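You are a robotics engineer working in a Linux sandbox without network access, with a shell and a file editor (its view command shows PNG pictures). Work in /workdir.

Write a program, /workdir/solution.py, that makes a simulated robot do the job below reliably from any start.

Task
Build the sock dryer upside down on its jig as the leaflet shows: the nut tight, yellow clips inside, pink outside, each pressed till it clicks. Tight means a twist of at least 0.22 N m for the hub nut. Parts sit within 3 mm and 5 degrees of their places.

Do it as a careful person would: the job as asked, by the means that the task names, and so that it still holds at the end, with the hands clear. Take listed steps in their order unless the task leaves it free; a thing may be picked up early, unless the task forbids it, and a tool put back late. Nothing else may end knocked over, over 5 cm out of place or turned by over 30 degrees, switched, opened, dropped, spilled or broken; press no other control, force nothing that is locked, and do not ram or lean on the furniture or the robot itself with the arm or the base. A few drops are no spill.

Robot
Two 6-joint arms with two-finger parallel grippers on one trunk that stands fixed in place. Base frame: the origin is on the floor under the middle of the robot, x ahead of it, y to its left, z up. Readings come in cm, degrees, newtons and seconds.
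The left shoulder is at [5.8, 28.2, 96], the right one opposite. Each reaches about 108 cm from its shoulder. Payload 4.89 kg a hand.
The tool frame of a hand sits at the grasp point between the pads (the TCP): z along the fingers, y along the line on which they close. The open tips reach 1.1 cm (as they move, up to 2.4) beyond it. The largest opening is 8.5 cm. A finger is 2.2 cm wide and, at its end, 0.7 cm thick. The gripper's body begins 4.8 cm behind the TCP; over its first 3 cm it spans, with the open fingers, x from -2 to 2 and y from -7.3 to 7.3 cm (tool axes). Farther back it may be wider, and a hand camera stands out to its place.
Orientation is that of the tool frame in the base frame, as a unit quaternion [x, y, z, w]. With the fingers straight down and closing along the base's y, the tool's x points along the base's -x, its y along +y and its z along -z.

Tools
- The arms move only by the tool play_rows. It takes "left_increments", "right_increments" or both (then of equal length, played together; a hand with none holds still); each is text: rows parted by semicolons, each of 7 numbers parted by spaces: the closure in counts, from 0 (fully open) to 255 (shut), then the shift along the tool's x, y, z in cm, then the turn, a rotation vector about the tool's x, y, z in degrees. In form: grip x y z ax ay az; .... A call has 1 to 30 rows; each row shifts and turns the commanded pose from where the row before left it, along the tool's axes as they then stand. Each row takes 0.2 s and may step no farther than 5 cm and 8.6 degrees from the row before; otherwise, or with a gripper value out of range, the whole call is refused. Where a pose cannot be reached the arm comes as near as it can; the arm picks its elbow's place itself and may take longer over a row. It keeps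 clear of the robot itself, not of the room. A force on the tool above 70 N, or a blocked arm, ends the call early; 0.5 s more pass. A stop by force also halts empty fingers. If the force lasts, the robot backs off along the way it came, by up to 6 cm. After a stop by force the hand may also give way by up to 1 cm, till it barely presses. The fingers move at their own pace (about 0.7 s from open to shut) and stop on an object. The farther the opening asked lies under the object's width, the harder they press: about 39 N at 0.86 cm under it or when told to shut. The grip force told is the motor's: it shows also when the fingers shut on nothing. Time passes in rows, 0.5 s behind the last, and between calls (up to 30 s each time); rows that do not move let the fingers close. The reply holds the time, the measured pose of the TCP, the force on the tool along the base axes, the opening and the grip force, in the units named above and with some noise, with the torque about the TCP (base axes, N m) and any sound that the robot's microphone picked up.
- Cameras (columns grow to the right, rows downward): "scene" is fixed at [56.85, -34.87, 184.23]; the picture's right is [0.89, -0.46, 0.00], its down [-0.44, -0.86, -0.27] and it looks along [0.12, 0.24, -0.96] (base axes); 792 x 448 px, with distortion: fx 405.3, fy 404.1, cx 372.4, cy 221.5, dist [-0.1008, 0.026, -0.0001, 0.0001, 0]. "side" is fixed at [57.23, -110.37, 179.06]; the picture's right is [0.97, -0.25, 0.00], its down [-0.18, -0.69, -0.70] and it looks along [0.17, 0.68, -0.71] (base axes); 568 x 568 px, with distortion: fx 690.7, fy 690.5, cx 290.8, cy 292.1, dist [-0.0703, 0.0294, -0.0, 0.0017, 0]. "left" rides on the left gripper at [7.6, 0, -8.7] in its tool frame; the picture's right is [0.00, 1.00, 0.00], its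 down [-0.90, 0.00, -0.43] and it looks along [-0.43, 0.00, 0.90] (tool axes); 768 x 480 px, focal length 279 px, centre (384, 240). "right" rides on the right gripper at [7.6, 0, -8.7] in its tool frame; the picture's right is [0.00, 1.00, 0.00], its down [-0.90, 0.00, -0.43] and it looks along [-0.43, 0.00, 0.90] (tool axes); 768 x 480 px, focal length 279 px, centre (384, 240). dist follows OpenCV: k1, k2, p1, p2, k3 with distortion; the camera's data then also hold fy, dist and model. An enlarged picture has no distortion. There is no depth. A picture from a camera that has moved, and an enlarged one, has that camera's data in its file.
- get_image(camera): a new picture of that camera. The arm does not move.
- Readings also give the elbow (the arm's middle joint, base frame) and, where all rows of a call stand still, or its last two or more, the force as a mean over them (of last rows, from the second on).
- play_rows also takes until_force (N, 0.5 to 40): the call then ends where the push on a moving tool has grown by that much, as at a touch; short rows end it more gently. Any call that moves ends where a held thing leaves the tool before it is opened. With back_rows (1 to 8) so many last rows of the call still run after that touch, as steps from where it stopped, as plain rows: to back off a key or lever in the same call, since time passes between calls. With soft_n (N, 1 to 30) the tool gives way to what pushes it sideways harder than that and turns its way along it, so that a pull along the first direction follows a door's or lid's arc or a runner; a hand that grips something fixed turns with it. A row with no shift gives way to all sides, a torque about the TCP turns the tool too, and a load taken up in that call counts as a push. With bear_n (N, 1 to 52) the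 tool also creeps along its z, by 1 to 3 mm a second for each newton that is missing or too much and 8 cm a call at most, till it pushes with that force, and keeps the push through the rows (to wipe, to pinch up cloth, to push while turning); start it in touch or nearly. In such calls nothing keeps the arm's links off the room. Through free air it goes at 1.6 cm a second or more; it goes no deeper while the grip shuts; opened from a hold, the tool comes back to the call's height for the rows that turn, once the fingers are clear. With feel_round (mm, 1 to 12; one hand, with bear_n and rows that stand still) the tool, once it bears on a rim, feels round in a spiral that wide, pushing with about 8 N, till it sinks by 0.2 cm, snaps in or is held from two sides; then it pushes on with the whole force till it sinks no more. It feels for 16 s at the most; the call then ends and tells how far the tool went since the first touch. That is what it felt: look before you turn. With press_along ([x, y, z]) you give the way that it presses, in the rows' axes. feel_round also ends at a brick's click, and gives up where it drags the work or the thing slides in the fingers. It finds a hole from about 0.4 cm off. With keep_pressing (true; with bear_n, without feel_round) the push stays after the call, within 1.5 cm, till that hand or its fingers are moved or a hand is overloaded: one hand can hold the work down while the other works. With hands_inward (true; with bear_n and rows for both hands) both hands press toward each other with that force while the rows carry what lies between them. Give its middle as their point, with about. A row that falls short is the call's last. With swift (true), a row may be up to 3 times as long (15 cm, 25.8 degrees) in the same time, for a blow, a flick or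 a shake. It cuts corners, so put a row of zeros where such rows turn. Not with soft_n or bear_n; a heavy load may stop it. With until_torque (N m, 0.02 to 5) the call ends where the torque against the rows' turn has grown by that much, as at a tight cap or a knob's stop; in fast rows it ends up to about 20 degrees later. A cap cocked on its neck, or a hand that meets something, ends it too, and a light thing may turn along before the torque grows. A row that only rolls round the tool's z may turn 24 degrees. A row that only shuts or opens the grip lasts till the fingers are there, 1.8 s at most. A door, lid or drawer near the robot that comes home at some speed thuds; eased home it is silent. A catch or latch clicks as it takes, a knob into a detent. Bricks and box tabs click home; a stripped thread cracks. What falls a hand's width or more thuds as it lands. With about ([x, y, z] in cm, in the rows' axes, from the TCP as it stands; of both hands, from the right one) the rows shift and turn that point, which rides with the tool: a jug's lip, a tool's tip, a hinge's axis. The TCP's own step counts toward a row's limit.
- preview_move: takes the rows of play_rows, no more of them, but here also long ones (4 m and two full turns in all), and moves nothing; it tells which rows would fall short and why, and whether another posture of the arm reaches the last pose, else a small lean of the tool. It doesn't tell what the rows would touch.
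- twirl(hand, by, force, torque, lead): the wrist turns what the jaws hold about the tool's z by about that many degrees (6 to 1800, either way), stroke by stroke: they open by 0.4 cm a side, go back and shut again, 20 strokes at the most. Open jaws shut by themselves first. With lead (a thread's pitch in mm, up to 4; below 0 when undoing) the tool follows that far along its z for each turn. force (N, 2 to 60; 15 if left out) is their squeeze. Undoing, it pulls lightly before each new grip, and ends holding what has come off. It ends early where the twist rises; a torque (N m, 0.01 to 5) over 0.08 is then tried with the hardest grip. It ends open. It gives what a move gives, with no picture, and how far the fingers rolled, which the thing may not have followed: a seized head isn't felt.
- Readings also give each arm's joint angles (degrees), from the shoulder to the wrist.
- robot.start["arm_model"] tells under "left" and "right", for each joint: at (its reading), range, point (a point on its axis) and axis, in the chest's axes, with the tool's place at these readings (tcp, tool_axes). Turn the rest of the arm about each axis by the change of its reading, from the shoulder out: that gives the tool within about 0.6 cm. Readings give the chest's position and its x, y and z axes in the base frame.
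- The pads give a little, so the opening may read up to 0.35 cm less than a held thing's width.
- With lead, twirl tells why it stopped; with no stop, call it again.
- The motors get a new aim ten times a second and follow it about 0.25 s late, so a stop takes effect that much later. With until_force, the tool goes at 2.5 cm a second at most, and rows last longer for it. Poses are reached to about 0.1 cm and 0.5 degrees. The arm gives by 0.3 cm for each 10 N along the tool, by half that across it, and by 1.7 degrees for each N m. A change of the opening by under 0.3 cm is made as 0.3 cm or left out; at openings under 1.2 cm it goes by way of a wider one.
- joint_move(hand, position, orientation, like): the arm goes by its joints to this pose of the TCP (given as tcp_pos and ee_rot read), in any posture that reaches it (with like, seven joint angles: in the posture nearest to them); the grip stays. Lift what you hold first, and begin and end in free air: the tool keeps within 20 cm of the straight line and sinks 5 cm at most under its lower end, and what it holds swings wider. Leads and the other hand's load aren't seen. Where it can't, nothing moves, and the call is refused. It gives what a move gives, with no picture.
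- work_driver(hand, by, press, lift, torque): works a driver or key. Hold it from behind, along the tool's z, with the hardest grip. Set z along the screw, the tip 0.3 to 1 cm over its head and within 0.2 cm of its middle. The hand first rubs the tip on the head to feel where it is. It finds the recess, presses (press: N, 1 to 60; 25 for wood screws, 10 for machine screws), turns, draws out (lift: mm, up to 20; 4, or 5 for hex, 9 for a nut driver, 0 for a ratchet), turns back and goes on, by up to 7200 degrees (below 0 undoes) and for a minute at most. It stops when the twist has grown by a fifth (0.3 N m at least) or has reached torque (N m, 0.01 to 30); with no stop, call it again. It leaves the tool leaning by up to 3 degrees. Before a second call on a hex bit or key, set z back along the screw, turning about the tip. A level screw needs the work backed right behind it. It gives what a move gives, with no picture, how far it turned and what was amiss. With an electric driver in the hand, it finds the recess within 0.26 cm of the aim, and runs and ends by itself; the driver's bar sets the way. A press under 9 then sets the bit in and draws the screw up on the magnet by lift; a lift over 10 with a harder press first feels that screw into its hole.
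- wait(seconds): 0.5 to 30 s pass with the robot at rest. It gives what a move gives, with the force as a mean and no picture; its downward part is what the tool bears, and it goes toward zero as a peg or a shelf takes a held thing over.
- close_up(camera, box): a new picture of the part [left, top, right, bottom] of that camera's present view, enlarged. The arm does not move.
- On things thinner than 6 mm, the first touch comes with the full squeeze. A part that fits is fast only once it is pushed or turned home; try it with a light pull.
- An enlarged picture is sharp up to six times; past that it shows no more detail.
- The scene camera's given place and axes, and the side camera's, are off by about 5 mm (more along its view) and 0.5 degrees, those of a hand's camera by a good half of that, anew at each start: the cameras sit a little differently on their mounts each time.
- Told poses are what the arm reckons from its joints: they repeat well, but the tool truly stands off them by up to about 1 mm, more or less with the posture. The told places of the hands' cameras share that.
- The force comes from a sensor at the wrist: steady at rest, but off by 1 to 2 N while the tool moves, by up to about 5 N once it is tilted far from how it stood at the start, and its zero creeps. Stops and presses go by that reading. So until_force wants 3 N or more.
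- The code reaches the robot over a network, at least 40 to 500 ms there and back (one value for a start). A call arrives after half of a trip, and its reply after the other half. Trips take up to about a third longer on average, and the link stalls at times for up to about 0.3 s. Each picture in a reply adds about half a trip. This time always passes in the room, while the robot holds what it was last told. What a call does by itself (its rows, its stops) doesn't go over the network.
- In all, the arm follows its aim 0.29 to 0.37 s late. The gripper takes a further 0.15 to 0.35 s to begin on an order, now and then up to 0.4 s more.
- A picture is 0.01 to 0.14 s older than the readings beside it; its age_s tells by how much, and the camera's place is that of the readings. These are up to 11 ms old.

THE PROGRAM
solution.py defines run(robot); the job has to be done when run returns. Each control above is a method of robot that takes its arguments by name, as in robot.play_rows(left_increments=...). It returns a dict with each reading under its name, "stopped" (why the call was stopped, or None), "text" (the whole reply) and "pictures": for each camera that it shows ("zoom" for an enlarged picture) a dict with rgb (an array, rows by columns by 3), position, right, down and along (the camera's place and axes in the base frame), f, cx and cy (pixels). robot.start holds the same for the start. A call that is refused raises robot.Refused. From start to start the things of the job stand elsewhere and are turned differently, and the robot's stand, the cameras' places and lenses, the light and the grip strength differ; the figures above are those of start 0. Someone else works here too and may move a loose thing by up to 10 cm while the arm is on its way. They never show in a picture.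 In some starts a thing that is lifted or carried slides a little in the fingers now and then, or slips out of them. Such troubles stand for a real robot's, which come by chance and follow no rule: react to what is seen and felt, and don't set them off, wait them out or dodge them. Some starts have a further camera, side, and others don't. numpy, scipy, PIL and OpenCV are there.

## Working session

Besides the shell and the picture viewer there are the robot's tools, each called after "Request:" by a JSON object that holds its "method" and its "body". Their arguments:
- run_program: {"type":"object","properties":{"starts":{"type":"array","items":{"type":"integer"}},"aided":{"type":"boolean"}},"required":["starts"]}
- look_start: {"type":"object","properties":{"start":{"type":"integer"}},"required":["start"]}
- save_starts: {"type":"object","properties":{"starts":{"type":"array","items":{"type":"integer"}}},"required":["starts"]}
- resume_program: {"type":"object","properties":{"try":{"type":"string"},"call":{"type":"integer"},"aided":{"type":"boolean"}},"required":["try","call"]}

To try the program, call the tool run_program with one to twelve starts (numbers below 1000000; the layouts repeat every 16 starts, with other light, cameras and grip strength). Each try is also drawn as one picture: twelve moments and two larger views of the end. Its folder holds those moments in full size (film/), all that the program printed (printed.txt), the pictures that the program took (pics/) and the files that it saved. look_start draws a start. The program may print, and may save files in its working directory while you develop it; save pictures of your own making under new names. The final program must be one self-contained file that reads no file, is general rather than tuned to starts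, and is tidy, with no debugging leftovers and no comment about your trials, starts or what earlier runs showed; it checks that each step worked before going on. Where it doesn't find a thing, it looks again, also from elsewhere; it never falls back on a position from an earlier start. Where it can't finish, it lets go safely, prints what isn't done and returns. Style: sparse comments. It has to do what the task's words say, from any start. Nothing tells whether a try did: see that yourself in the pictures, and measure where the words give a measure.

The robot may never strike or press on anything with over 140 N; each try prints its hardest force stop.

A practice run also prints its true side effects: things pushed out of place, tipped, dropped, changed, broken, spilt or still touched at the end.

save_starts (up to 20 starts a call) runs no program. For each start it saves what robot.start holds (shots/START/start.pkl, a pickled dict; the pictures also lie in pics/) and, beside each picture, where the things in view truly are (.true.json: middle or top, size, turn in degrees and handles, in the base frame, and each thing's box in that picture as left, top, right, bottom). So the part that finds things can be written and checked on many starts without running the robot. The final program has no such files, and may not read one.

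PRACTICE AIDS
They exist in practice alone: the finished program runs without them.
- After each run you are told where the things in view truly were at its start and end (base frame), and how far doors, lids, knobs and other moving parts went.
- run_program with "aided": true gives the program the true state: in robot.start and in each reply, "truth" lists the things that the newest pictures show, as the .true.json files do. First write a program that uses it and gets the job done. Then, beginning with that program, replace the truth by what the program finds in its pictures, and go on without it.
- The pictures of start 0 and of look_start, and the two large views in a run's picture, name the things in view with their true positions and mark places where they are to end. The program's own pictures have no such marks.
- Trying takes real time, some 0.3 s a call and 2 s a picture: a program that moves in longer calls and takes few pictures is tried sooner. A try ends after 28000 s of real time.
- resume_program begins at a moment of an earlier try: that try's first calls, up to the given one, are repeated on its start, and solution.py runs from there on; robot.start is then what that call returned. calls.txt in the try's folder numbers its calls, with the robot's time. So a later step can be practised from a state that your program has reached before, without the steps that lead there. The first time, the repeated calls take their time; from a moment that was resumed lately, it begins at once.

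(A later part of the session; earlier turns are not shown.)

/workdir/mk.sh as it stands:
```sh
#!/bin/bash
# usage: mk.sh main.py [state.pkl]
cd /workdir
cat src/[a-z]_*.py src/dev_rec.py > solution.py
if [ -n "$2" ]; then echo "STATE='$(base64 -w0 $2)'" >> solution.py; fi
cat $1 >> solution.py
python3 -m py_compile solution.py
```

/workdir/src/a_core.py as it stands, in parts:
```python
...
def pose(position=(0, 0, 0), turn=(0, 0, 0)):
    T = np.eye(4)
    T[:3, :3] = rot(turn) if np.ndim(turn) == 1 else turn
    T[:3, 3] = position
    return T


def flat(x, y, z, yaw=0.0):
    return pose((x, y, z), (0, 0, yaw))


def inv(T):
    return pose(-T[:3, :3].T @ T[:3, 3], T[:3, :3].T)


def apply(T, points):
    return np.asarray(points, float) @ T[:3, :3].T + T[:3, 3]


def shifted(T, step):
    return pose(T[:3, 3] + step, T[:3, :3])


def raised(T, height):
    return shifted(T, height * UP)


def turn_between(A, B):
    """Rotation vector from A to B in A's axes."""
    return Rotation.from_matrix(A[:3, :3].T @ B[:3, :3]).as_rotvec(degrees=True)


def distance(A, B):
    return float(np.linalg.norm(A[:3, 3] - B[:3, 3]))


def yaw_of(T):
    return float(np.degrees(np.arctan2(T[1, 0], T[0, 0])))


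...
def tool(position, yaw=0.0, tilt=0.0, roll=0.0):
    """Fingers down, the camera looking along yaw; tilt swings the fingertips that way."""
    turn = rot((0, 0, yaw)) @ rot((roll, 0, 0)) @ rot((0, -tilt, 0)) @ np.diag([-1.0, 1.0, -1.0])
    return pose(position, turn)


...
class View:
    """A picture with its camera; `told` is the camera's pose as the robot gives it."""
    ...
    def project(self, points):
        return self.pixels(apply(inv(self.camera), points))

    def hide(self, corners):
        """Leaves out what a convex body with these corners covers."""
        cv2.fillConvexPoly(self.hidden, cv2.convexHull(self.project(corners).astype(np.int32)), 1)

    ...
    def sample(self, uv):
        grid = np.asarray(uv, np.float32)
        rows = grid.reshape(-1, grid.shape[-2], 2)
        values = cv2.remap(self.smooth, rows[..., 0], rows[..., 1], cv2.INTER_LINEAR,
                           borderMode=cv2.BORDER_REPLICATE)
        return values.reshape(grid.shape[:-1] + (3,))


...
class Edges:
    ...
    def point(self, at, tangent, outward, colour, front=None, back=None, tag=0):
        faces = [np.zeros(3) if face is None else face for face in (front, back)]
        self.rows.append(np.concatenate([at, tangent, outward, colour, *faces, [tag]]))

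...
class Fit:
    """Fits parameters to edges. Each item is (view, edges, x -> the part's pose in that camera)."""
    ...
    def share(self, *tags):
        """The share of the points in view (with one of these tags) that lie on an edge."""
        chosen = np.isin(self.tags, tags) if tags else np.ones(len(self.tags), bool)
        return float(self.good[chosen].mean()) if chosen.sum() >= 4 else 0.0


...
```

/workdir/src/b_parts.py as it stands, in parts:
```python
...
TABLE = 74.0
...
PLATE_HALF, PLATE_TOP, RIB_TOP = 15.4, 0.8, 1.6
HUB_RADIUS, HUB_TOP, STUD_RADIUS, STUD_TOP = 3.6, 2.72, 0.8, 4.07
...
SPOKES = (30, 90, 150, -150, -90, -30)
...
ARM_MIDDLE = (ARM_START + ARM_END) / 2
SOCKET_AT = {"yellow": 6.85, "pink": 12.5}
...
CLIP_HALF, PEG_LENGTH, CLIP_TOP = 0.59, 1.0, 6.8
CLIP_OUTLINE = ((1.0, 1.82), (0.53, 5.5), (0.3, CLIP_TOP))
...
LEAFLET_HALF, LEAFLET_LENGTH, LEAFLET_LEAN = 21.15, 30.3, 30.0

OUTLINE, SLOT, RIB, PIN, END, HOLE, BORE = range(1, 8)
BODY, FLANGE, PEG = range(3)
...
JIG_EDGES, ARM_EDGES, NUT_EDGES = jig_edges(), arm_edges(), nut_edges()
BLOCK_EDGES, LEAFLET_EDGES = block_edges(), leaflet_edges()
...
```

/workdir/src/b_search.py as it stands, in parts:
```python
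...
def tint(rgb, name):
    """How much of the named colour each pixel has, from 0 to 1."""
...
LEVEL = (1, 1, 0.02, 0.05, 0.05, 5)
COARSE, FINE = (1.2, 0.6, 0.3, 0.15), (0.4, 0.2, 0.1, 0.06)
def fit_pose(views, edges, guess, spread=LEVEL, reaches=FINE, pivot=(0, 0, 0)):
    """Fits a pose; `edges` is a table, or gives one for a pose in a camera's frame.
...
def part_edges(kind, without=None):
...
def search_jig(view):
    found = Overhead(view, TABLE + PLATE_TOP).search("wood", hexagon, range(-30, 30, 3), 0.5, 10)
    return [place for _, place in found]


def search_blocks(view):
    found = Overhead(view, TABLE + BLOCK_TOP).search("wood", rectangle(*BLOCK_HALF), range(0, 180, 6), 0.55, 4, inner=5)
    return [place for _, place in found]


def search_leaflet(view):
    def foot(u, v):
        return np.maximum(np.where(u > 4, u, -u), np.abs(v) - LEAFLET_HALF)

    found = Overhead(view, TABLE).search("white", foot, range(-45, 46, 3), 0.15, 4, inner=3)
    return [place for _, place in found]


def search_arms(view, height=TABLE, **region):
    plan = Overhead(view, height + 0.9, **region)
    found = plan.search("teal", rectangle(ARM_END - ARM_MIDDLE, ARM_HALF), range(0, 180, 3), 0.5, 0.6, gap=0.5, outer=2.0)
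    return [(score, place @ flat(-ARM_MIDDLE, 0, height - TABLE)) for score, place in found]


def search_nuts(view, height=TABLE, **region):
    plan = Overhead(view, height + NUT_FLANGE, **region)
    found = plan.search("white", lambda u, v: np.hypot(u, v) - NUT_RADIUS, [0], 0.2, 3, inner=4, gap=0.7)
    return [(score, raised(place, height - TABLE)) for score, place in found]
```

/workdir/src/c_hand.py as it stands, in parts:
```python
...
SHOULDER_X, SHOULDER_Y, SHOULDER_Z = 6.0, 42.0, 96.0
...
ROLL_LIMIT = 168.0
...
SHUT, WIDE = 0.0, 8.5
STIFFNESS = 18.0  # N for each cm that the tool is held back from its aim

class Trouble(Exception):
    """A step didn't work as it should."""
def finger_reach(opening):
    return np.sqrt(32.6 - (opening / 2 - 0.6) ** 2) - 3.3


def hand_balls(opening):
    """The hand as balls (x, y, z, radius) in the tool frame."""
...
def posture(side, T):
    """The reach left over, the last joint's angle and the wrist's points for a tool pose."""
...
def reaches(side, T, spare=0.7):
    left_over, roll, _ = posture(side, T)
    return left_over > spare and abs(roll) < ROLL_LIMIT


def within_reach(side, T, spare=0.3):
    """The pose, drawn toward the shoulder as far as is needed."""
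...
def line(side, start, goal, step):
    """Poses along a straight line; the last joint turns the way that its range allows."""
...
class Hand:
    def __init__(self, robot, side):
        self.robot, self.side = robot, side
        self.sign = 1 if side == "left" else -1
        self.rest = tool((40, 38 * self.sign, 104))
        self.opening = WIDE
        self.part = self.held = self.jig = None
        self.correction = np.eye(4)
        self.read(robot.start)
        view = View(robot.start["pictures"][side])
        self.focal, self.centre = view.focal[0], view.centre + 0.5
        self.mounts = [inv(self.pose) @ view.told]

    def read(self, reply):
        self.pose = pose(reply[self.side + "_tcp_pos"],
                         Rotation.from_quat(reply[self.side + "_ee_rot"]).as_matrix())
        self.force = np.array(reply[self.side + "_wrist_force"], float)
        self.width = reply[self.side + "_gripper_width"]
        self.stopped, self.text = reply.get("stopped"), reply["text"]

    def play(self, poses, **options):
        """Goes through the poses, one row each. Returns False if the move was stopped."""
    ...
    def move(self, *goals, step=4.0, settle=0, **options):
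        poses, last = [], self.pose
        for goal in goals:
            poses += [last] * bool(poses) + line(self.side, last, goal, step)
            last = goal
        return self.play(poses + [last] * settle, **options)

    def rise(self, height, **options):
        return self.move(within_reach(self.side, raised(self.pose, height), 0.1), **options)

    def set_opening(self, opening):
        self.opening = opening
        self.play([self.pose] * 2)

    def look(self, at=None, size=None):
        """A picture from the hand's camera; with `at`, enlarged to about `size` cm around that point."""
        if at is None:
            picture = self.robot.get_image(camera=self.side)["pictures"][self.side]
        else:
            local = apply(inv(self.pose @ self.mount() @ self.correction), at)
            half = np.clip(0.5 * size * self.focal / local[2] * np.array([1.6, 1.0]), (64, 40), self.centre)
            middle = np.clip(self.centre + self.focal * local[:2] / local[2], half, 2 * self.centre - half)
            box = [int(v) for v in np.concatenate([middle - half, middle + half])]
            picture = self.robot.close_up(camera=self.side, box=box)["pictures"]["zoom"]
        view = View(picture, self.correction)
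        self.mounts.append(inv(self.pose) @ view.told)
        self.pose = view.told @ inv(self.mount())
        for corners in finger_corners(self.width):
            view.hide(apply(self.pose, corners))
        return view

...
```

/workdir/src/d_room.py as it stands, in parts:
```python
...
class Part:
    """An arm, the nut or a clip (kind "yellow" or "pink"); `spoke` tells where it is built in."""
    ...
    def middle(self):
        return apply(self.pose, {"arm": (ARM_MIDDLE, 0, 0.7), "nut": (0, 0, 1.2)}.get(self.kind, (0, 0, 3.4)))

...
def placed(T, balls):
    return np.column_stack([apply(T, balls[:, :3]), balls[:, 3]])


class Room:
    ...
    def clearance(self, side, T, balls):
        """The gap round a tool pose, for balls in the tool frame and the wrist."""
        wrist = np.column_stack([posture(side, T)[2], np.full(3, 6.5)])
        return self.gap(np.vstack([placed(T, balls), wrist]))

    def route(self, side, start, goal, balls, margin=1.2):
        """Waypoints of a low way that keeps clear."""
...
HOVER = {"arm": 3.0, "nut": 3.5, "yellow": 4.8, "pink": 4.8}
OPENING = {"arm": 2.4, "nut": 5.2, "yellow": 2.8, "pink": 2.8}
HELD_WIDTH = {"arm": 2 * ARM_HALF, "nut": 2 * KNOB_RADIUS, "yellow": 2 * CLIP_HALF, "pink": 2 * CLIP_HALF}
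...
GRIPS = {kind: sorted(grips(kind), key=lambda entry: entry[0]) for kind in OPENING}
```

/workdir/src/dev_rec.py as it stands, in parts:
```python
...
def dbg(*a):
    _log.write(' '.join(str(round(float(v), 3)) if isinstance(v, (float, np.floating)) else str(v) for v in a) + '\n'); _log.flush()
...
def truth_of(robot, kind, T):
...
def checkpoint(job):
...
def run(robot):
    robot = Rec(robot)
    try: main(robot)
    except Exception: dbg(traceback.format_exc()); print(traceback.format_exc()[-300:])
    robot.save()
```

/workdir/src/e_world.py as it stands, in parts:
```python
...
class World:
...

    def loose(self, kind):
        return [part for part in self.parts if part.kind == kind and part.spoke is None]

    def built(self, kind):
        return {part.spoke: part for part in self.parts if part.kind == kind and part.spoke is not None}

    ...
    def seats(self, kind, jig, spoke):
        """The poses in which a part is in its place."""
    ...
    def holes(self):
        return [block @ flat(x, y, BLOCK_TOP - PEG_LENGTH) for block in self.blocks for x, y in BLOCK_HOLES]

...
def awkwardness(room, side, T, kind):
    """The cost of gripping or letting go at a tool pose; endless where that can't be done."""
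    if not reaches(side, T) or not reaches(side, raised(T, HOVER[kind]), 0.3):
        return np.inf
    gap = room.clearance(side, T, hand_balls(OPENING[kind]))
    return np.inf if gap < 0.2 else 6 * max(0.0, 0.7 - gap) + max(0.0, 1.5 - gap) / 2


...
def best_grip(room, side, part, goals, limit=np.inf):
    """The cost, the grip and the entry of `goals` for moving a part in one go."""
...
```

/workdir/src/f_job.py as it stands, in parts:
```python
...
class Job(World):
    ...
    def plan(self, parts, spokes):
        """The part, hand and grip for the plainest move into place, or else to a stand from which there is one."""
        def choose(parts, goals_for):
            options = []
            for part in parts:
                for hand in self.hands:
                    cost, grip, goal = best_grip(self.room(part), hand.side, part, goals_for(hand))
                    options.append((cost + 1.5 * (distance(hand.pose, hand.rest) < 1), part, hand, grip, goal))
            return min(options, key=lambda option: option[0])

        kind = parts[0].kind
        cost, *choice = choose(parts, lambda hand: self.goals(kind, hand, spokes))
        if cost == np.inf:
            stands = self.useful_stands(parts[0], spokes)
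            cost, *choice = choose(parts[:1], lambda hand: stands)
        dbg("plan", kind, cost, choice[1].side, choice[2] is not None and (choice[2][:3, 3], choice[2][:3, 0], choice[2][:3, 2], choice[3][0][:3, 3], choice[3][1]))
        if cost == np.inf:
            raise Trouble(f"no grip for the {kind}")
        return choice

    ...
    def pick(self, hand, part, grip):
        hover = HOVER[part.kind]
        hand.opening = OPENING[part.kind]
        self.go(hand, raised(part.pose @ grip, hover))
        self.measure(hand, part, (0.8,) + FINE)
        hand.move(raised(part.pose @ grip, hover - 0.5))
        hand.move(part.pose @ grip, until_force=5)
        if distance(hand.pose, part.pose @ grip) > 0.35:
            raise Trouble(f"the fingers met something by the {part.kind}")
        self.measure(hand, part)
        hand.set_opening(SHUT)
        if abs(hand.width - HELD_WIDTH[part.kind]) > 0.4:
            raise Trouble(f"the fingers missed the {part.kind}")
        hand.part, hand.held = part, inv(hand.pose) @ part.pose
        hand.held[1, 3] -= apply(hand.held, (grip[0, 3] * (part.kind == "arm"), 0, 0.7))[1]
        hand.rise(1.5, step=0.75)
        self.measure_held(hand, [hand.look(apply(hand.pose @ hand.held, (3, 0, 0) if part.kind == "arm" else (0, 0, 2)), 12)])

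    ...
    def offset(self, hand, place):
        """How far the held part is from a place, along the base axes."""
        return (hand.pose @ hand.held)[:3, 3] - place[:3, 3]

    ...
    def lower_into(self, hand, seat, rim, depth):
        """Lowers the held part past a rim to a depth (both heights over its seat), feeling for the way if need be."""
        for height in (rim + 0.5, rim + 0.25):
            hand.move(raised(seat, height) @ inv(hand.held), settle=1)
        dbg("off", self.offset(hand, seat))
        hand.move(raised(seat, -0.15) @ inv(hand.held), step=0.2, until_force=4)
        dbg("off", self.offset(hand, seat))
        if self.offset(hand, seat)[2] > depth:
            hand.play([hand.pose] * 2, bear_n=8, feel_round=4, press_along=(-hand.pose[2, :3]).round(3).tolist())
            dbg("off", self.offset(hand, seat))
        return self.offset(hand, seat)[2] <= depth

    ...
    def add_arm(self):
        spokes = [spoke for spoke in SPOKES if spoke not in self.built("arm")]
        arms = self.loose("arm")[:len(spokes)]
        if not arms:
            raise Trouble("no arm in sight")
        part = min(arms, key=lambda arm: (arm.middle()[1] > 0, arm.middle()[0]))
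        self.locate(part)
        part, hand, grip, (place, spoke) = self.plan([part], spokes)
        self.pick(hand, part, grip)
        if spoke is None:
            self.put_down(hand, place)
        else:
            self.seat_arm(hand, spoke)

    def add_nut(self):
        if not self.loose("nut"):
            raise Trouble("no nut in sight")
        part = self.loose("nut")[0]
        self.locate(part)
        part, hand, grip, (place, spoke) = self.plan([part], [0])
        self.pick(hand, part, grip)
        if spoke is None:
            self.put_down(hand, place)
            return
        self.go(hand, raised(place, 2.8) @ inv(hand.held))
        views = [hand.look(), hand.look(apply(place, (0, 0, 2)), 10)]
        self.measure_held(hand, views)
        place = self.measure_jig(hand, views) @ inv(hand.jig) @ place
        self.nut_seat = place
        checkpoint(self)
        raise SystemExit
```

View /workdir/v/a.png

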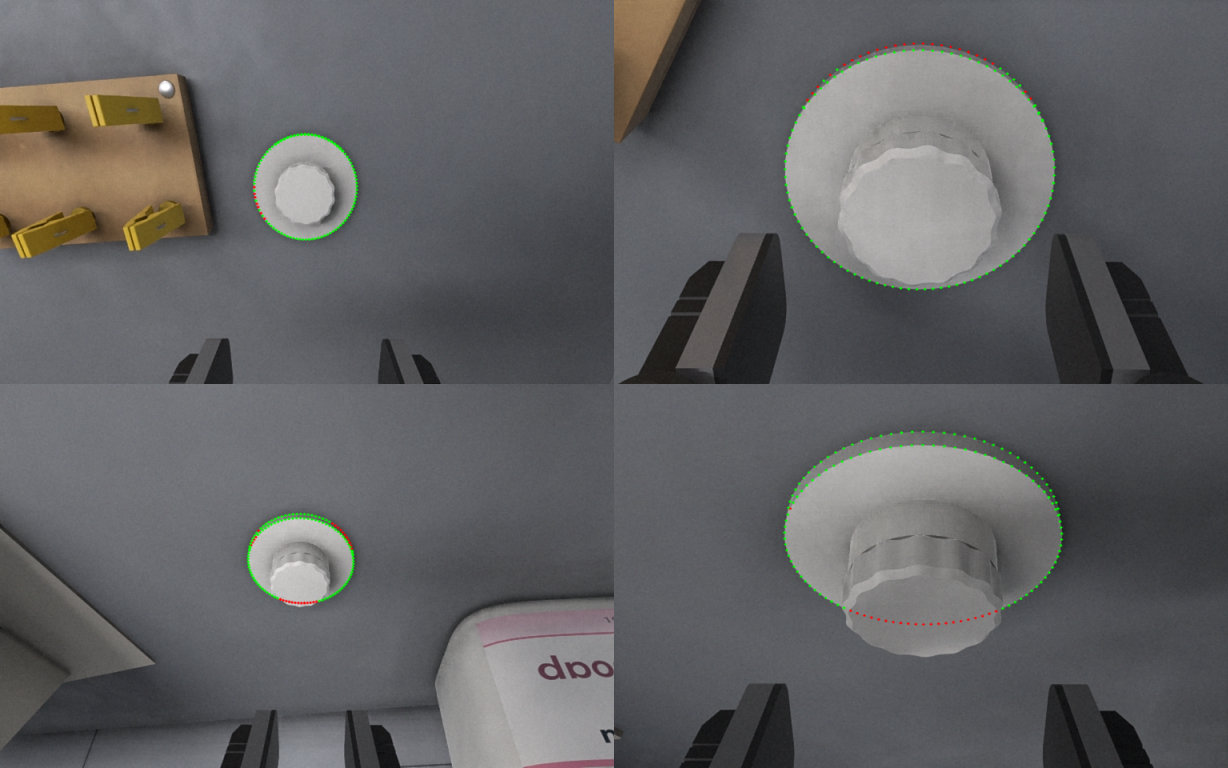

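```bash
cd /workdir && python3 - <<'F'
def sub(path,a,b):
    s=open(path).read(); assert s.count(a)==1,(path,a,s.count(a)); open(path,'w').write(s.replace(a,b))
p='src/c_hand.py'
sub(p,'STIFFNESS = 18.0  # N for each cm that the tool is held back from its aim','STIFFNESS = np.array([50.0, 50.0, 18.0])  # N for each cm that the tool is held back from its aim')
sub(p,'''        self.correction = np.eye(4)
        self.read''','''        self.correction = np.eye(4)
        self.heard = ""
        self.read''')
sub(p,'''        self.width = reply[self.side + "_gripper_width"]
        self.stopped, self.text = reply.get("stopped"), reply["text"]
''','''        self.torque = np.array(reply[self.side + "_ft_torque"], float)
        self.width = reply[self.side + "_gripper_width"]
        self.stopped, self.text = reply.get("stopped"), reply["text"]
        self.heard += " ".join(line for line in self.text.splitlines() if line.startswith("heard"))

    def wait(self):
        self.read(self.robot.wait(seconds=0.5))
''')
F
git -C /workdir status 2>/dev/null | head -1; rm src/f_job.py
cat > src/f_look.py <<'F'


# ---------------------------------------------------------------- moving about and finding things

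class Lookout(World):
    def __init__(self, robot):
        super().__init__()
        self.robot = robot
        self.hands = [Hand(robot, "left"), Hand(robot, "right")]
        self.scene_shift = np.eye(4)
        self.empty_places = []

    def travel(self, hand, goal, margin=1.2):
        for _ in range(2):
            balls = hand_balls(max(hand.opening, hand.width))
            if hand.part:
                balls = np.vstack([balls, placed(hand.held, hand.part.balls())])
            stops = [goal] if self.jig is None else self.room(hand.part).route(hand.side, hand.pose, goal, balls, margin)
            if not hand.move(*stops, settle=1):
                raise Trouble(f"the {hand.side} hand was stopped on its way")
            if distance(hand.pose, goal) < 1 and np.linalg.norm(turn_between(hand.pose, goal)) < 3:
                return
        raise Trouble(f"the {hand.side} hand fell short")

    def park(self, hand):
        if distance(hand.pose, hand.rest) > 1:
            self.travel(hand, hand.rest, 2.5)

    def go(self, hand, goal):
        """Goes by a clear way, with the other hand at rest."""
        for other in self.hands:
            if other is not hand:
                self.park(other)
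        self.travel(hand, goal)

    def nearest_hand(self, point):
        return self.hands[int(point[1] < 0)]

    def look_at(self, hand, point, size=None):
        """Brings the hand's camera over a point, as far as the arm reaches, and takes a picture."""
        yaw = np.degrees(np.arctan2(point[1] - hand.sign * SHOULDER_Y, point[0] - SHOULDER_X))
        room = self.room()
        for tilt, away in ((0, 15), (15, 15), (30, 15), (40, 20), (45, 28), (50, 38)):
            T = tool((0, 0, 0), yaw, tilt)
            T = shifted(T, point - apply(T, (3.4, 0, away)))
            if reaches(hand.side, T) and room.clearance(hand.side, T, hand_balls(hand.width)) > 2:
                self.go(hand, T)
                return hand.look(point, size)
        raise Trouble("no place to look from")

    def scene(self):
        for hand in self.hands:
            self.park(hand)
        view = View(self.robot.get_image(camera="scene")["pictures"]["scene"])
        view.camera = self.scene_shift @ view.told
        return view

    def find_fixtures(self):
        view = self.scene()
        jigs = search_jig(view)
        if not jigs:
            raise Trouble("the jig isn't in sight")
        seen, _ = fit_pose([view], JIG_EDGES, jigs[0], reaches=COARSE)
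        self.jig = seen
        fits = [fit_pose([view], LEAFLET_EDGES, place, reaches=(2, 1, 0.6, 0.3)) for place in search_leaflet(view)
                if distance(place, self.jig) < 55]
        leaflet, fit = max(fits, key=lambda entry: entry[1].share(), default=(None, None))
        self.leaflet = leaflet if fit and fit.share() > 0.55 else None
        for hand in self.hands:
            self.calibrate(hand)
        self.jig = self.hands[0].jig
        self.scene_shift = self.jig @ inv(seen)
        if self.leaflet is not None:
            self.leaflet = self.scene_shift @ self.leaflet
        view.camera = self.scene_shift @ view.told
        fits = [fit_pose([view], BLOCK_EDGES, place, reaches=COARSE) for place in search_blocks(view)
                if distance(place, self.jig) > PLATE_HALF]
        self.blocks = [place for place, fit in fits if fit.share() > 0.4]
        dbg("fixtures", self.jig[:3, 3], self.leaflet is not None and (self.leaflet[:2, 3], yaw_of(self.leaflet)), [(b[:2, 3], yaw_of(b)) for b in self.blocks])
        self.list_parts(view)

    def calibrate(self, hand):
        """Finds how the hand's camera sits, and where the jig is for this hand, from four sides."""
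        hub, views = self.jig[:3, 3], []
        over = hub + (-3, 4 * hand.sign, 16)
        for T in (tool(over, 100 * hand.sign), tool(over), tool(over, -100 * hand.sign),
                  tool(hub + (3, -2 * hand.sign, 13), -25 * hand.sign, 25)):
            self.go(hand, within_reach(hand.side, T))
            views.append(hand.look())
        items = [(view, JIG_EDGES, lambda x, view=view: inv(view.told @ pose(x[:3], x[3:6])) @ self.jig @ flat(x[6], x[7], 0, x[8]))
                 for view in views]
        fit = Fit(items, np.zeros(9), [0.4] * 6 + [2, 2, 3], (2.5, 1.2, 0.6, 0.3, 0.15, 0.08))
        dbg("calib", fit.x, fit.share(), fit.share(OUTLINE), fit.share(SLOT), fit.share(PIN))
        if fit.share() < 0.5:
            raise Trouble("the jig doesn't look as it should")
        hand.correction = pose(fit.x[:3], fit.x[3:6])
        hand.jig = self.jig @ flat(fit.x[6], fit.x[7], 0, fit.x[8])

    def on_leaflet(self, view, point):
        if self.leaflet is None:
            return False
        board = inv(self.leaflet @ pose(turn=(0, LEAFLET_LEAN, 0)))
        eye, at = apply(board, [view.camera[:3, 3], point])
        _, y, z = eye + (at - eye) * eye[0] / (eye[0] - at[0])
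        return at[0] > 0 and abs(y) < LEAFLET_HALF and 0 < z < LEAFLET_LENGTH

    def list_parts(self, view):
        """Lists anew what lies loose, the likeliest first."""
        self.parts = [part for part in self.parts if part.spoke is not None]
        found = []
        for score, place in search_arms(view):
            place, fit = fit_pose([view], ARM_EDGES, place, reaches=COARSE[1:])
            found.append((score + fit.share(OUTLINE, END), Part("arm", place)))
        for score, place in search_nuts(view)[:12]:
            place, fit = fit_pose([view], NUT_EDGES, place, reaches=COARSE[:3])
            found.append((2 * fit.share(), Part("nut", place)))
        for place in self.holes():
            found += [(1 + clip_shows(view, place, kind), Part(kind, place)) for kind in SOCKET_AT]
        for score, part in sorted(found, key=lambda entry: -entry[0]):
            taken = [other.middle() for other in self.parts if other.kind == part.kind] + self.empty_places
            if score > 1.3 and len(self.of_kind(part.kind)) < COUNT[part.kind] and not self.on_leaflet(view, part.middle()) \
                    and all(np.linalg.norm(point - part.middle()) > 1.3 for point in taken):
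                self.parts.append(part)
                dbg("  listed", part.kind, part.middle(), yaw_of(part.pose), score) if part.kind in ("arm", "nut") else 0

    def locate(self, part):
        """Looks at a loose arm or nut from close by."""
        view = self.look_at(self.nearest_hand(part.middle()), part.middle(), 24)
        region = dict(middle=part.middle(), half=(14, 14))
        if part.kind == "arm":
            guesses = [place @ flat(ARM_MIDDLE, 0, 0, turn) @ flat(-ARM_MIDDLE, 0, 0)
                       for _, place in search_arms(view, **region) for turn in (0, 180)]
        else:
            guesses = [place for _, place in search_nuts(view, **region)]
        fits = [fit_pose([view], part_edges(part.kind), place, reaches=COARSE[1:] + (0.08,)) for place in guesses
                if np.linalg.norm(Part(part.kind, place).middle() - part.middle()) < 2.5]
        place, fit = max(fits, key=lambda entry: entry[1].share(), default=(None, None))
        dbg("locate", part.kind, [(p[:2, 3], round(yaw_of(p)), [round(f.share(t), 2) for t in (OUTLINE, END, HOLE, BORE)]) for p, f in fits])
        if not fit or fit.share() < 0.5:
            self.empty_places.append(part.middle())
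            raise Trouble(f"the {part.kind} isn't where it was")
        part.pose = place

    def hide_clips(self, hand, view, but=None):
        for part in self.parts:
            if part.kind in SOCKET_AT and part is not but:
                corners = apply(hand.pose @ hand.held if part is hand.part else part.pose, CLIP_CORNERS)
                if apply(inv(view.camera), corners)[:, 2].min() > 2:
                    view.hide(corners)
        return view

    def measure(self, hand, part, reaches=FINE):
        """Makes sure of a resting part from where the hand is."""
        view = hand.look(part.middle(), 14 if part.kind == "arm" else 9)
        spread = (0.3, 0.3, 0.02, 1, 1, 2) if part.kind in SOCKET_AT else LEVEL
        place, fit = fit_pose([view], part_edges(part.kind, PEG), part.pose, spread, reaches)
        dbg("measure", part.kind, fit.x, fit.share(), len(fit.good), truth_of(self.robot, part.kind, place))
        if fit.share() < 0.45:
            raise Trouble(f"the {part.kind} isn't where it was")
        part.pose = place

    def measure_held(self, hand, views):
        """Finds how the part sits in the fingers."""
        part = hand.part
        pivot = apply(inv(hand.held), (0, 0, finger_reach(hand.width) - 0.6))
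        spread = {"arm": (0.4, 0.06, 0.1, 1.5, 3, 0.7), "nut": (0.3, 0.3, 0.05, 1, 1, 0.05)}.get(part.kind, (0.1, 0.06, 0.06, 0.3, 2, 0.5))
        place, fit = fit_pose(views, part_edges(part.kind), hand.pose @ hand.held, spread, pivot=pivot)
        dbg("held", part.kind, fit.x, fit.share(), len(fit.good), truth_of(self.robot, part.kind, place))
        if fit.share() < 0.4:
            raise Trouble(f"the {part.kind} isn't in the hand as it should be")
        hand.held = inv(hand.pose) @ place

    def measure_jig(self, hand, views):
        edges = JIG_EDGES if len(self.built("arm")) < 6 else JIG_EDGES[JIG_EDGES[:, 18] == OUTLINE]
        jig, fit = fit_pose(views, edges, hand.jig, (0.2, 0.2, 0.02, 0.05, 0.05, 0.3))
        dbg("jig", fit.x, [round(fit.share(t), 2) for t in (OUTLINE, RIB, SLOT, PIN)])
        return jig

    def measure_swing(self, views, jig, spoke):
        """Finds by how much a built arm is turned about its pin."""
        seat = self.seats("arm", jig, spoke)[0]
        place, fit = fit_pose(views, ARM_EDGES, seat, (0.05, 0.05, 0.02, 0.05, 0.05, 4), (1.0,) + FINE)
        swing = turn_between(seat, place)[2]
        dbg("swing", spoke, fit.x, fit.share(), len(fit.good), truth_of(self.robot, "arm", place))
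        if fit.share() < 0.35:
            raise Trouble("a built arm doesn't look as it should")
        self.built("arm")[spoke].pose = self.seats("arm", self.jig, spoke)[0] @ flat(0, 0, 0, swing)
        return swing
F
cat > src/g_job.py <<'F'


# ---------------------------------------------------------------- the job

NUT_TORQUE, NUT_PITCH = 0.42, 0.2
PRESS_LIMIT = 52.0
SWING_LIMIT = 0.8


class Job(Lookout):
    def __init__(self, robot):
        super().__init__(robot)
        self.tight = False

    # ---- picking up and putting down

    def goals(self, kind, hand, spokes):
        return [(seat, spoke) for spoke in spokes for seat in self.seats(kind, hand.jig, spoke)]

    def choose(self, parts, goals_for):
        options = []
        for part in parts:
            for hand in self.hands:
                cost, grip, goal = best_grip(self.room(part), hand.side, part, goals_for(hand))
                options.append((cost + 1.5 * (distance(hand.pose, hand.rest) < 1), part, hand, grip, goal))
        return min(options, key=lambda option: option[0])

    def plan(self, parts, spokes):
        """The part, hand and grip for the plainest move into place, or else to a stand from which there is one."""
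        kind = parts[0].kind
        cost, *choice = self.choose(parts, lambda hand: self.goals(kind, hand, spokes))
        if cost == np.inf:
            stands = self.useful_stands(parts[0], spokes)
            cost, *choice = self.choose(parts, lambda hand: stands)
        dbg("plan", kind, cost, choice[1].side, choice[2] is not None and (choice[2][:3, 3], choice[2][:3, 0], choice[2][:3, 2], choice[3][0][:3, 3], choice[3][1]))
        if cost == np.inf:
            raise Trouble(f"no grip for the {kind}")
        return choice

    def useful_stands(self, part, spokes):
        room, found = self.room(part), []
        for place in sorted(self.stands(part), key=lambda place: distance(place, part.pose)):
            moved = Part(part.kind, place)
            if any(best_grip(room, hand.side, moved, self.goals(part.kind, hand, spokes), 8)[0] < 8 for hand in self.hands):
                found.append((place, None))
            if len(found) == 16:
                break
        return found

    def reach_for(self, hand, part, grip):
        """Brings the open fingers round a part."""
        hover = HOVER[part.kind]
        hand.opening = OPENING[part.kind]
        self.go(hand, raised(part.pose @ grip, hover))
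        self.measure(hand, part, (0.8,) + FINE)
        hand.move(raised(part.pose @ grip, hover - 0.5))
        hand.move(part.pose @ grip, until_force=5)
        if distance(hand.pose, part.pose @ grip) > 0.35:
            raise Trouble(f"the fingers met something by the {part.kind}")

    def pinch(self, hand, kind):
        hand.set_opening(SHUT)
        if abs(hand.width - HELD_WIDTH[kind]) > 0.4:
            raise Trouble(f"the fingers missed the {kind}")

    def pick(self, hand, part, grip):
        self.reach_for(hand, part, grip)
        self.measure(hand, part)
        self.pinch(hand, part.kind)
        hand.part, hand.held = part, inv(hand.pose) @ part.pose
        hand.held[1, 3] -= apply(hand.held, apply(inv(hand.held), (0, 0, 1.7)) * (part.kind == "arm", 0, 1))[1]
        hand.rise(1.5, step=0.75)
        if part.kind not in SOCKET_AT:
            self.measure_held(hand, [hand.look(apply(hand.pose @ hand.held, (3, 0, 0) if part.kind == "arm" else (0, 0, 2)), 12)])

    def let_go(self, hand, kind):
        hand.part = None
        hand.set_opening(OPENING[kind])
        hand.rise(HOVER[kind], step=1.5, settle=1)

    def offset(self, hand, place):
        """How far the held part is from a place, along the base axes."""
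        return (hand.pose @ hand.held)[:3, 3] - place[:3, 3]

    def put_down(self, hand, place):
        part = hand.part
        self.go(hand, raised(place, 2) @ inv(hand.held))
        hand.move(raised(place, -0.1) @ inv(hand.held), until_force=4)
        self.let_go(hand, part.kind)
        part.pose = place

    def lower_into(self, hand, seat, rim):
        """Lowers the held part past a rim that high over its seat, feeling for the way if need be."""
        for height in (rim + 0.5, rim + 0.25):
            hand.move(raised(seat, height) @ inv(hand.held), settle=1)
        dbg("off", self.offset(hand, seat))
        hand.move(raised(seat, -0.3) @ inv(hand.held), step=0.2, until_force=6)
        dbg("off", self.offset(hand, seat))
        if self.offset(hand, seat)[2] > rim - 0.35:
            hand.play([hand.pose] * 2, bear_n=8, feel_round=4, press_along=(-hand.pose[2, :3]).round(3).tolist())
            dbg("off", self.offset(hand, seat))
        elif self.offset(hand, seat)[2] > 0.3:
            hand.move(raised(hand.pose, -self.offset(hand, seat)[2] - 0.6), step=0.2, until_force=12)
            dbg("off", self.offset(hand, seat))
        if self.offset(hand, seat)[2] > 0.45:
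            hand.ease()
            hand.rise(rim + 1)
            raise Trouble(f"the {hand.part.kind} doesn't go into its place")

    # ---- arms

    def add_arm(self):
        spokes = [spoke for spoke in SPOKES if spoke not in self.built("arm")]
        if not self.loose("arm"):
            raise Trouble("no arm in sight")
        part = min(self.loose("arm"), key=lambda arm: (arm.middle()[1] > 0, arm.middle()[0]))
        self.locate(part)
        part, hand, grip, (place, spoke) = self.plan([part], spokes)
        self.pick(hand, part, grip)
        if spoke is None:
            self.put_down(hand, place)
        else:
            self.seat_arm(hand, spoke)

    def seat_arm(self, hand, spoke):
        part = hand.part
        seat = self.seats("arm", hand.jig, spoke)[0]
        self.go(hand, raised(seat, 2.6) @ inv(hand.held))
        views = [hand.look(), hand.look(apply(seat, (0.5, 0, 1.5)), 8)]
        self.measure_held(hand, views)
        jig = self.measure_jig(hand, views)
        part.pose = seat = self.seats("arm", jig, spoke)[0]
        self.lower_into(hand, seat, HUB_TOP - RIB_TOP)
        self.let_go(hand, "arm")
        self.measure(hand, part, (0.8,) + FINE)
        dbg("seated", (inv(seat) @ part.pose)[:3, 3], turn_between(seat, part.pose))
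        if distance(part.pose, seat) > 0.25:
            raise Trouble("the arm isn't on its pin")
        part.pose, part.spoke = self.jig @ inv(jig) @ part.pose, spoke

    def straighten_arms(self):
        hand = self.nearest_hand(self.jig[:3, 3])
        views = [self.hide_clips(hand, self.look_at(hand, apply(self.jig, (0, 0, 4))))]
        jig = self.measure_jig(hand, views)
        swings = {spoke: self.measure_swing(views, jig, spoke) for spoke in SPOKES}
        for spoke, swing in swings.items():
            if abs(swing) > SWING_LIMIT:
                self.straighten(spoke)

    def straighten(self, spoke):
        part = self.built("arm")[spoke]
        _, hand, grip = min(((cost + awkwardness(self.room(part), hand.side, part.pose @ grip, "arm") + distance(hand.pose, part.pose) / 30,
                              hand, grip) for hand in self.hands for cost, grip in ARM_TIP_GRIPS), key=lambda option: option[0])
        hand.opening, aim = OPENING["arm"], 0.0
        self.go(hand, raised(part.pose @ grip, HOVER["arm"]))
        for attempt in range(5):
            views = [hand.look()]
            jig = self.measure_jig(hand, views)
            swing = self.measure_swing(views, jig, spoke)
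            if abs(swing) < SWING_LIMIT - 0.2 or attempt == 4:
                return
            aim = np.clip(aim - swing * (0.8 if attempt else 0.3), -3, 3)
            seat = self.seats("arm", jig, spoke)[0]
            hand.move(raised(seat @ flat(0, 0, 0, swing) @ grip, HOVER["arm"] - 0.5))
            hand.move(seat @ flat(0, 0, 0, swing) @ grip, until_force=5)
            self.pinch(hand, "arm")
            dbg("aim", aim)
            hand.move(seat @ flat(0, 0, 0, aim) @ grip, step=0.15, settle=2, until_force=15)
            self.let_go(hand, "arm")

    # ---- the nut

    def add_nut(self):
        if not self.loose("nut"):
            raise Trouble("no nut in sight")
        part = self.loose("nut")[0]
        self.locate(part)
        part, hand, grip, (place, spoke) = self.plan([part], [0])
        self.pick(hand, part, grip)
        if spoke is None:
            self.put_down(hand, place)
            return
        self.go(hand, raised(place, 2.8) @ inv(hand.held))
        self.measure_held(hand, [hand.look(apply(place, (0, 0, 2)), 10)])
        for height in (1.9, 1.6):
            hand.move(raised(place, height) @ inv(hand.held), settle=1)
        hand.move(raised(place, 0.6) @ inv(hand.held), step=0.2, until_force=4)
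        dbg("off", self.offset(hand, place))
        part.pose, hand.part = hand.pose @ hand.held, None
        self.twirl(hand, 400)
        part.spoke = 0
        self.let_go(hand, "nut")

    def twirl(self, hand, by):
        """Runs the nut down. Returns whether the twist rose."""
        hand.read(self.robot.twirl(hand=hand.side, by=by, lead=10 * NUT_PITCH, force=15, torque=0.08))
        hand.opening = OPENING["nut"]
        return "rose" in hand.text

    def turn_nut(self):
        part = self.built("nut")[0]
        hand = min(self.hands, key=lambda hand: distance(hand.pose, part.pose))
        seat = self.seats("nut", hand.jig, 0)[0]
        grip = min((grip for cost, grip in GRIPS["nut"] if cost == 0), key=lambda grip: abs(posture(hand.side, seat @ grip)[1] + 40))
        hand.opening = OPENING["nut"]
        self.go(hand, raised(seat @ grip, HOVER["nut"]))
        place, fit = fit_pose([hand.look(apply(seat, (0, 0, 1)), 10)], NUT_EDGES, raised(seat, part.pose[2, 3] - seat[2, 3]),
                              (0.06, 0.06, 1, 1, 1, 0.05), (0.8,) + FINE)
        dbg("nut", fit.x, fit.share(), place[:3, 3] - seat[:3, 3], truth_of(self.robot, "nut", place))
        part.pose, height = place, max(0.0, place[2, 3] - seat[2, 3])
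        hand.move(raised(seat @ grip, height + 2))
        hand.move(raised(seat @ grip, height), until_force=5)
        if height > 0.12 and not self.twirl(hand, 720):
            part.pose = raised(seat, max(0.0, height - 2 * NUT_PITCH))
        else:
            hand.move(seat @ grip, until_force=5)
            self.tighten(hand)
            part.pose = seat
        self.let_go(hand, "nut")

    def tighten(self, hand):
        """Turns on slowly with the hardest grip till the wrist feels the twist."""
        hand.wait()
        rest, peak, twist = hand.torque[2], 0.0, 0.0
        self.pinch(hand, "nut")
        while peak < NUT_TORQUE and posture(hand.side, hand.pose)[1] < ROLL_LIMIT - 20:
            hand.play([hand.pose @ pose(turn=(0, 0, 2.5 if twist > 0.08 else 8))])
            twist = hand.torque[2] - rest
            peak = max(peak, twist)
        dbg("tight", peak)
        self.tight = peak > 0.32

    # ---- clips

    def add_clip(self, kind):
        if not self.loose(kind):
            raise Trouble(f"no {kind} clip in sight")
        spoke = max((spoke for spoke in SPOKES if spoke not in self.built(kind)),
                    key=lambda spoke: self.seats(kind, self.jig, spoke)[0][0, 3])
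        part, hand, grip, (place, spoke) = self.plan(self.loose(kind), [spoke])
        self.pick(hand, part, grip)
        place = self.insert(hand, place)
        if spoke is not None and not self.press(hand):
            part.pose = place
            self.let_go(hand, kind)
            raise Trouble(f"the {kind} clip doesn't click")
        part.pose = place
        self.let_go(hand, kind)
        self.measure(hand, part)
        part.spoke = spoke

    def insert(self, hand, place):
        """Sets the held clip's peg into a socket or a block's hole. Returns where that was found."""
        self.go(hand, raised(place, 2) @ inv(hand.held))
        views = [hand.look(), hand.look(apply(place, (0, 0, 3)), 10)]
        self.measure_held(hand, [self.hide_clips(hand, views[1], but=hand.part)])
        for view in views:
            self.hide_clips(hand, view)
        bases = [(arm.pose, ARM_EDGES, arm.middle()) for arm in self.built("arm").values()]
        bases += [(block, BLOCK_EDGES, block[:3, 3]) for block in self.blocks]
        base, edges, _ = min(bases, key=lambda entry: np.linalg.norm(entry[2] - place[:3, 3]))
        base = hand.jig @ inv(self.jig) @ base
        found, fit = fit_pose(views, edges, base, (0.12, 0.15, 0.02, 0.05, 0.05, 0.5), pivot=apply(inv(base), place[:3, 3]))
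        dbg("base", fit.x, [round(fit.share(t), 2) for t in (OUTLINE, END, BORE)], len(fit.good))
        if fit.share() > 0.3:
            place = found @ inv(base) @ place
        hand.heard = ""
        self.lower_into(hand, place, PEG_LENGTH)
        return place

    def press(self, hand):
        """Presses straight down, harder step by step. Returns whether the clip clicked."""
        top = hand.pose[2, 3]
        while "snap" not in hand.heard and hand.push()[2] < PRESS_LIMIT and top - hand.pose[2, 3] < 0.8:
            side = 0.7 * hand.push()[:2] / STIFFNESS[:2]
            hand.play([shifted(hand.pose, (*side, -0.6 if hand.push()[2] < 10 else -0.3))] * 2)
        dbg("pressed", hand.push(), top - hand.pose[2, 3], hand.heard)
        hand.ease()
        return "snap" in hand.heard

    # ---- the whole job

    def recover(self):
        for hand in self.hands:
            hand.wait()
            if hand.part:
                raise SystemExit
            if hand.pose[2, 3] < TABLE + 9:
                hand.set_opening(max(hand.width + 0.6, 2.4) if hand.opening == SHUT else hand.opening)
                hand.rise(4)
        self.list_parts(self.scene())

    def repeat(self, step, done, limit):
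        for _ in range(limit):
            if done():
                return
            try:
                step()
                checkpoint(self)
            except Trouble as trouble:
                print(f"Trouble: {trouble}.")
                dbg("TROUBLE", trouble)
                self.recover()
        if not done():
            raise Trouble("too many tries")

    def build(self):
        self.repeat(self.add_arm, lambda: len(self.built("arm")) == 6, 16)
        self.repeat(self.add_nut, lambda: self.built("nut"), 6)
        self.repeat(self.turn_nut, lambda: self.tight, 8)
        self.straighten_arms()
        for kind in SOCKET_AT:
            self.repeat(lambda: self.add_clip(kind), lambda: len(self.built(kind)) == 6, 16)
        self.straighten_arms()
        for hand in self.hands:
            self.park(hand)
F
python3 - <<'F'
def sub(path,a,b):
    s=open(path).read(); assert s.count(a)==1,(path,a,s.count(a)); open(path,'w').write(s.replace(a,b))
p='src/c_hand.py'
sub(p,'''    def set_opening(self''','''    def push(self):
        """The force on the tool, less what it read in free air."""
        return self.force - self.free_force

    def ease(self):
        """Takes the push off."""
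        self.play([shifted(self.pose, 0.9 * self.push() / STIFFNESS)] * 2)

    def set_opening(self''')
sub(p,'''        self.heard = ""
''','''        self.heard, self.free_force = "", np.zeros(3)
''')
sub(p,'''        if at is None:
            picture''','''        if size is None:
            picture''')
sub('src/g_job.py','''        dbg("off", self.offset(hand, seat))
        hand.move(raised(seat, -0.3)''','''        dbg("off", self.offset(hand, seat))
        hand.free_force = hand.force
        hand.move(raised(seat, -0.3)''')
p='src/b_parts.py'
sub(p,'''OUTLINE, SLOT,''','''COUNT = {"arm": 6, "nut": 1, "yellow": 6, "pink": 6}
OUTLINE, SLOT,''')
s=open(p).read()
s+='''CLIP_CORNERS = np.array([(i * (half + 0.15), k * (CLIP_HALF + 0.15), z) for half, z in ((0.6, 0), *CLIP_OUTLINE[:2], (0.3, CLIP_TOP + 0.15))
                         for i in (1, -1) for k in (1, -1)])
'''
open(p,'w').write(s)
p='src/b_search.py'
s=open(p).read()
s+='''

def clip_shows(view, place, kind):
    """How much of a clip's colour there is where it would stand."""
    return tint(view.sample(view.project(apply(place, [(0, 0, z) for z in (2.5, 3.5, 4.5, 5.5)]))), kind).mean()
'''
open(p,'w').write(s)
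p='src/d_room.py'
s=open(p).read()
s+='''ARM_TIP_GRIPS = [(tilt / 10, pinch(9.7, 0.25, "arm", yaw, sign * tilt)) for yaw in (0, 180) for tilt in range(0, 41, 10) for sign in (1, -1)]
'''
open(p,'w').write(s)
sub('src/e_world.py','''    def loose(self, kind):''','''    def of_kind(self, kind):
        return [part for part in self.parts if part.kind == kind]

    def loose(self, kind):''')
sub('src/dev_rec.py',"    except Exception: dbg","    except SystemExit: print('exit')\n    except Exception: dbg")
F
cat > t1.py <<'F'
def main(robot):
    job=Job(robot)
    job.find_fixtures();checkpoint(job)
    job.build()
F
./mk.sh t1.py
```

```text
(no output)
```

Request:
{"method": "run_program", "body": {"starts": [0,9], "aided": true}}

```text
start 0: the program ran to its end; ended at 781 s after 341 calls; force stops 0; side effects: none; picture: runs/017_start0/film.png
truly, at the start (base frame, cm): dryer arm middle [75.4, 22.4, 74.7], turned -89.0 degrees; dryer arm middle [66.2, -28.5, 74.7], turned -68.0 degrees; dryer arm middle [67.7, 7.2, 74.7], turned 31.0 degrees; dryer arm middle [68.7, -53.1, 74.7], turned -155.0 degrees; dryer arm middle [70.3, 21.4, 74.7], turned 101.0 degrees; dryer arm middle [74.7, -36.7, 74.7], turned -98.0 degrees; hub nut middle [108.1, 24.8, 75.2], turned 168.0 degrees; yellow sock clip middle [80.0, 28.0, 78.0], turned -90.0 degrees; yellow sock clip middle [80.0, 22.5, 78.0], turned -90.0 degrees; yellow sock clip middle [80.0, 17.0, 78.0], turned -90.0 degrees; yellow sock clip middle [85.6, 28.0, 78.0], turned -90.0 degrees; yellow sock clip middle [85.6, 22.5, 78.0], turned -90.0 degrees; yellow sock clip middle [85.6, 17.0, 78.0], turned -90.0 degrees; pink sock clip middle [80.0, -35.0, 78.0], turned -90.0 degrees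; pink sock clip middle [80.0, -40.5, 78.0], turned -90.0 degrees; pink sock clip middle [80.0, -46.0, 78.0], turned -90.0 degrees
truly, at the end (base frame, cm): dryer arm middle [70.6, -4.8, 76.3], turned 151.0 degrees; dryer arm middle [70.7, -13.4, 76.3], turned -150.0 degrees; dryer arm middle [78.5, -0.3, 76.3], turned 88.0 degrees; dryer arm middle [85.9, -13.3, 76.3], turned -29.0 degrees; dryer arm middle [85.8, -4.6, 76.3], turned 31.0 degrees; dryer arm middle [78.3, -17.8, 76.3], turned -90.0 degrees; hub nut middle [78.2, -9.0, 78.0], turned 40.0 degrees; yellow sock clip middle [70.3, -4.6, 79.4], turned -30.0 degrees; yellow sock clip middle [78.5, 0.1, 79.4], turned -90.0 degrees; yellow sock clip middle [86.2, -13.5, 79.4], turned 150.0 degrees; yellow sock clip middle [84.8, 18.6, 76.2], turned -91.0 degrees; yellow sock clip middle [78.3, -18.1, 79.4], turned 91.0 degrees; yellow sock clip middle [86.1, -4.4, 79.4], turned -148.0 degrees; pink sock clip middle [80.0, -35.0, 78.0], turned -90.0 degrees; pink sock clip middle [80.0, -40.5, 78.0], turned -90.0 degrees; pink sock clip middle [80.0, -46.0, 78.0], turned -90.0 degrees
Trouble: the left hand was stopped on its way.
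exit

start 9: the program ran to its end; ended at 1092 s after 467 calls; force stops 0; side effects: none; picture: runs/017_start9/film.png
truly, at the start (base frame, cm): dryer arm middle [85.7, 6.7, 74.7], turned 165.0 degrees; dryer arm middle [72.0, -44.8, 74.7], turned 13.0 degrees; dryer arm middle [107.2, 17.1, 74.7], turned 17.0 degrees; dryer arm middle [80.4, -33.2, 74.7], turned 5.0 degrees; dryer arm middle [79.1, 26.8, 74.7], turned -92.0 degrees; dryer arm middle [103.2, -49.0, 74.7], turned 69.0 degrees; hub nut middle [95.8, -29.9, 75.2], turned -97.0 degrees; yellow sock clip middle [85.0, 23.0, 78.0], turned -90.0 degrees; yellow sock clip middle [85.0, 17.5, 78.0], turned -90.0 degrees; yellow sock clip middle [85.0, 12.0, 78.0], turned -90.0 degrees; yellow sock clip middle [90.6, 23.0, 78.0], turned -90.0 degrees; yellow sock clip middle [90.6, 17.5, 78.0], turned -90.0 degrees; yellow sock clip middle [90.6, 12.0, 78.0], turned -90.0 degrees; pink sock clip middle [85.0, -40.0, 78.0], turned -90.0 degrees; pink sock clip middle [85.0, -45.5, 78.0], turned -90.0 degrees; pink sock clip middle [85.0, -51.0, 78.0], turned -90.0 degrees
truly, at the end (base frame, cm): dryer arm middle [90.8, -18.3, 76.3], turned -29.0 degrees; dryer arm middle [75.5, -18.1, 76.3], turned -153.0 degrees; dryer arm middle [83.0, -22.7, 76.3], turned -92.0 degrees; dryer arm middle [90.7, -9.4, 76.3], turned 32.0 degrees; dryer arm middle [83.1, -5.2, 76.3], turned 91.0 degrees; dryer arm middle [75.5, -9.8, 76.3], turned 152.0 degrees; hub nut middle [83.2, -14.0, 78.0], turned -48.0 degrees; yellow sock clip middle [75.3, -18.2, 79.4], turned -153.0 degrees; yellow sock clip middle [91.0, -9.2, 79.4], turned -148.0 degrees; yellow sock clip middle [91.1, -18.5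, 79.4], turned 150.0 degrees; yellow sock clip middle [75.2, -9.6, 79.4], turned 152.0 degrees; yellow sock clip middle [83.1, -4.9, 79.4], turned 91.0 degrees; yellow sock clip middle [83.0, -23.0, 79.4], turned 89.0 degrees; pink sock clip middle [95.7, -6.3, 79.4], turned -148.0 degrees; pink sock clip middle [82.8, -28.6, 79.4], turned 89.0 degrees; pink sock clip middle [70.3, -20.8, 79.4], turned 31.0 degrees
ings = {spoke: self.measure_swing(views, jig, spoke) for spoke in SPOKES}
                     ~~~~~~~~~~~~~~~~~~^^^^^^^^^^^^^^^^^^^
  File "solution.py", line 1086, in measure_swing
    raise Trouble("a built arm doesn't look as it should")
<run_path>.Trouble: a built arm doesn't look as it should
```

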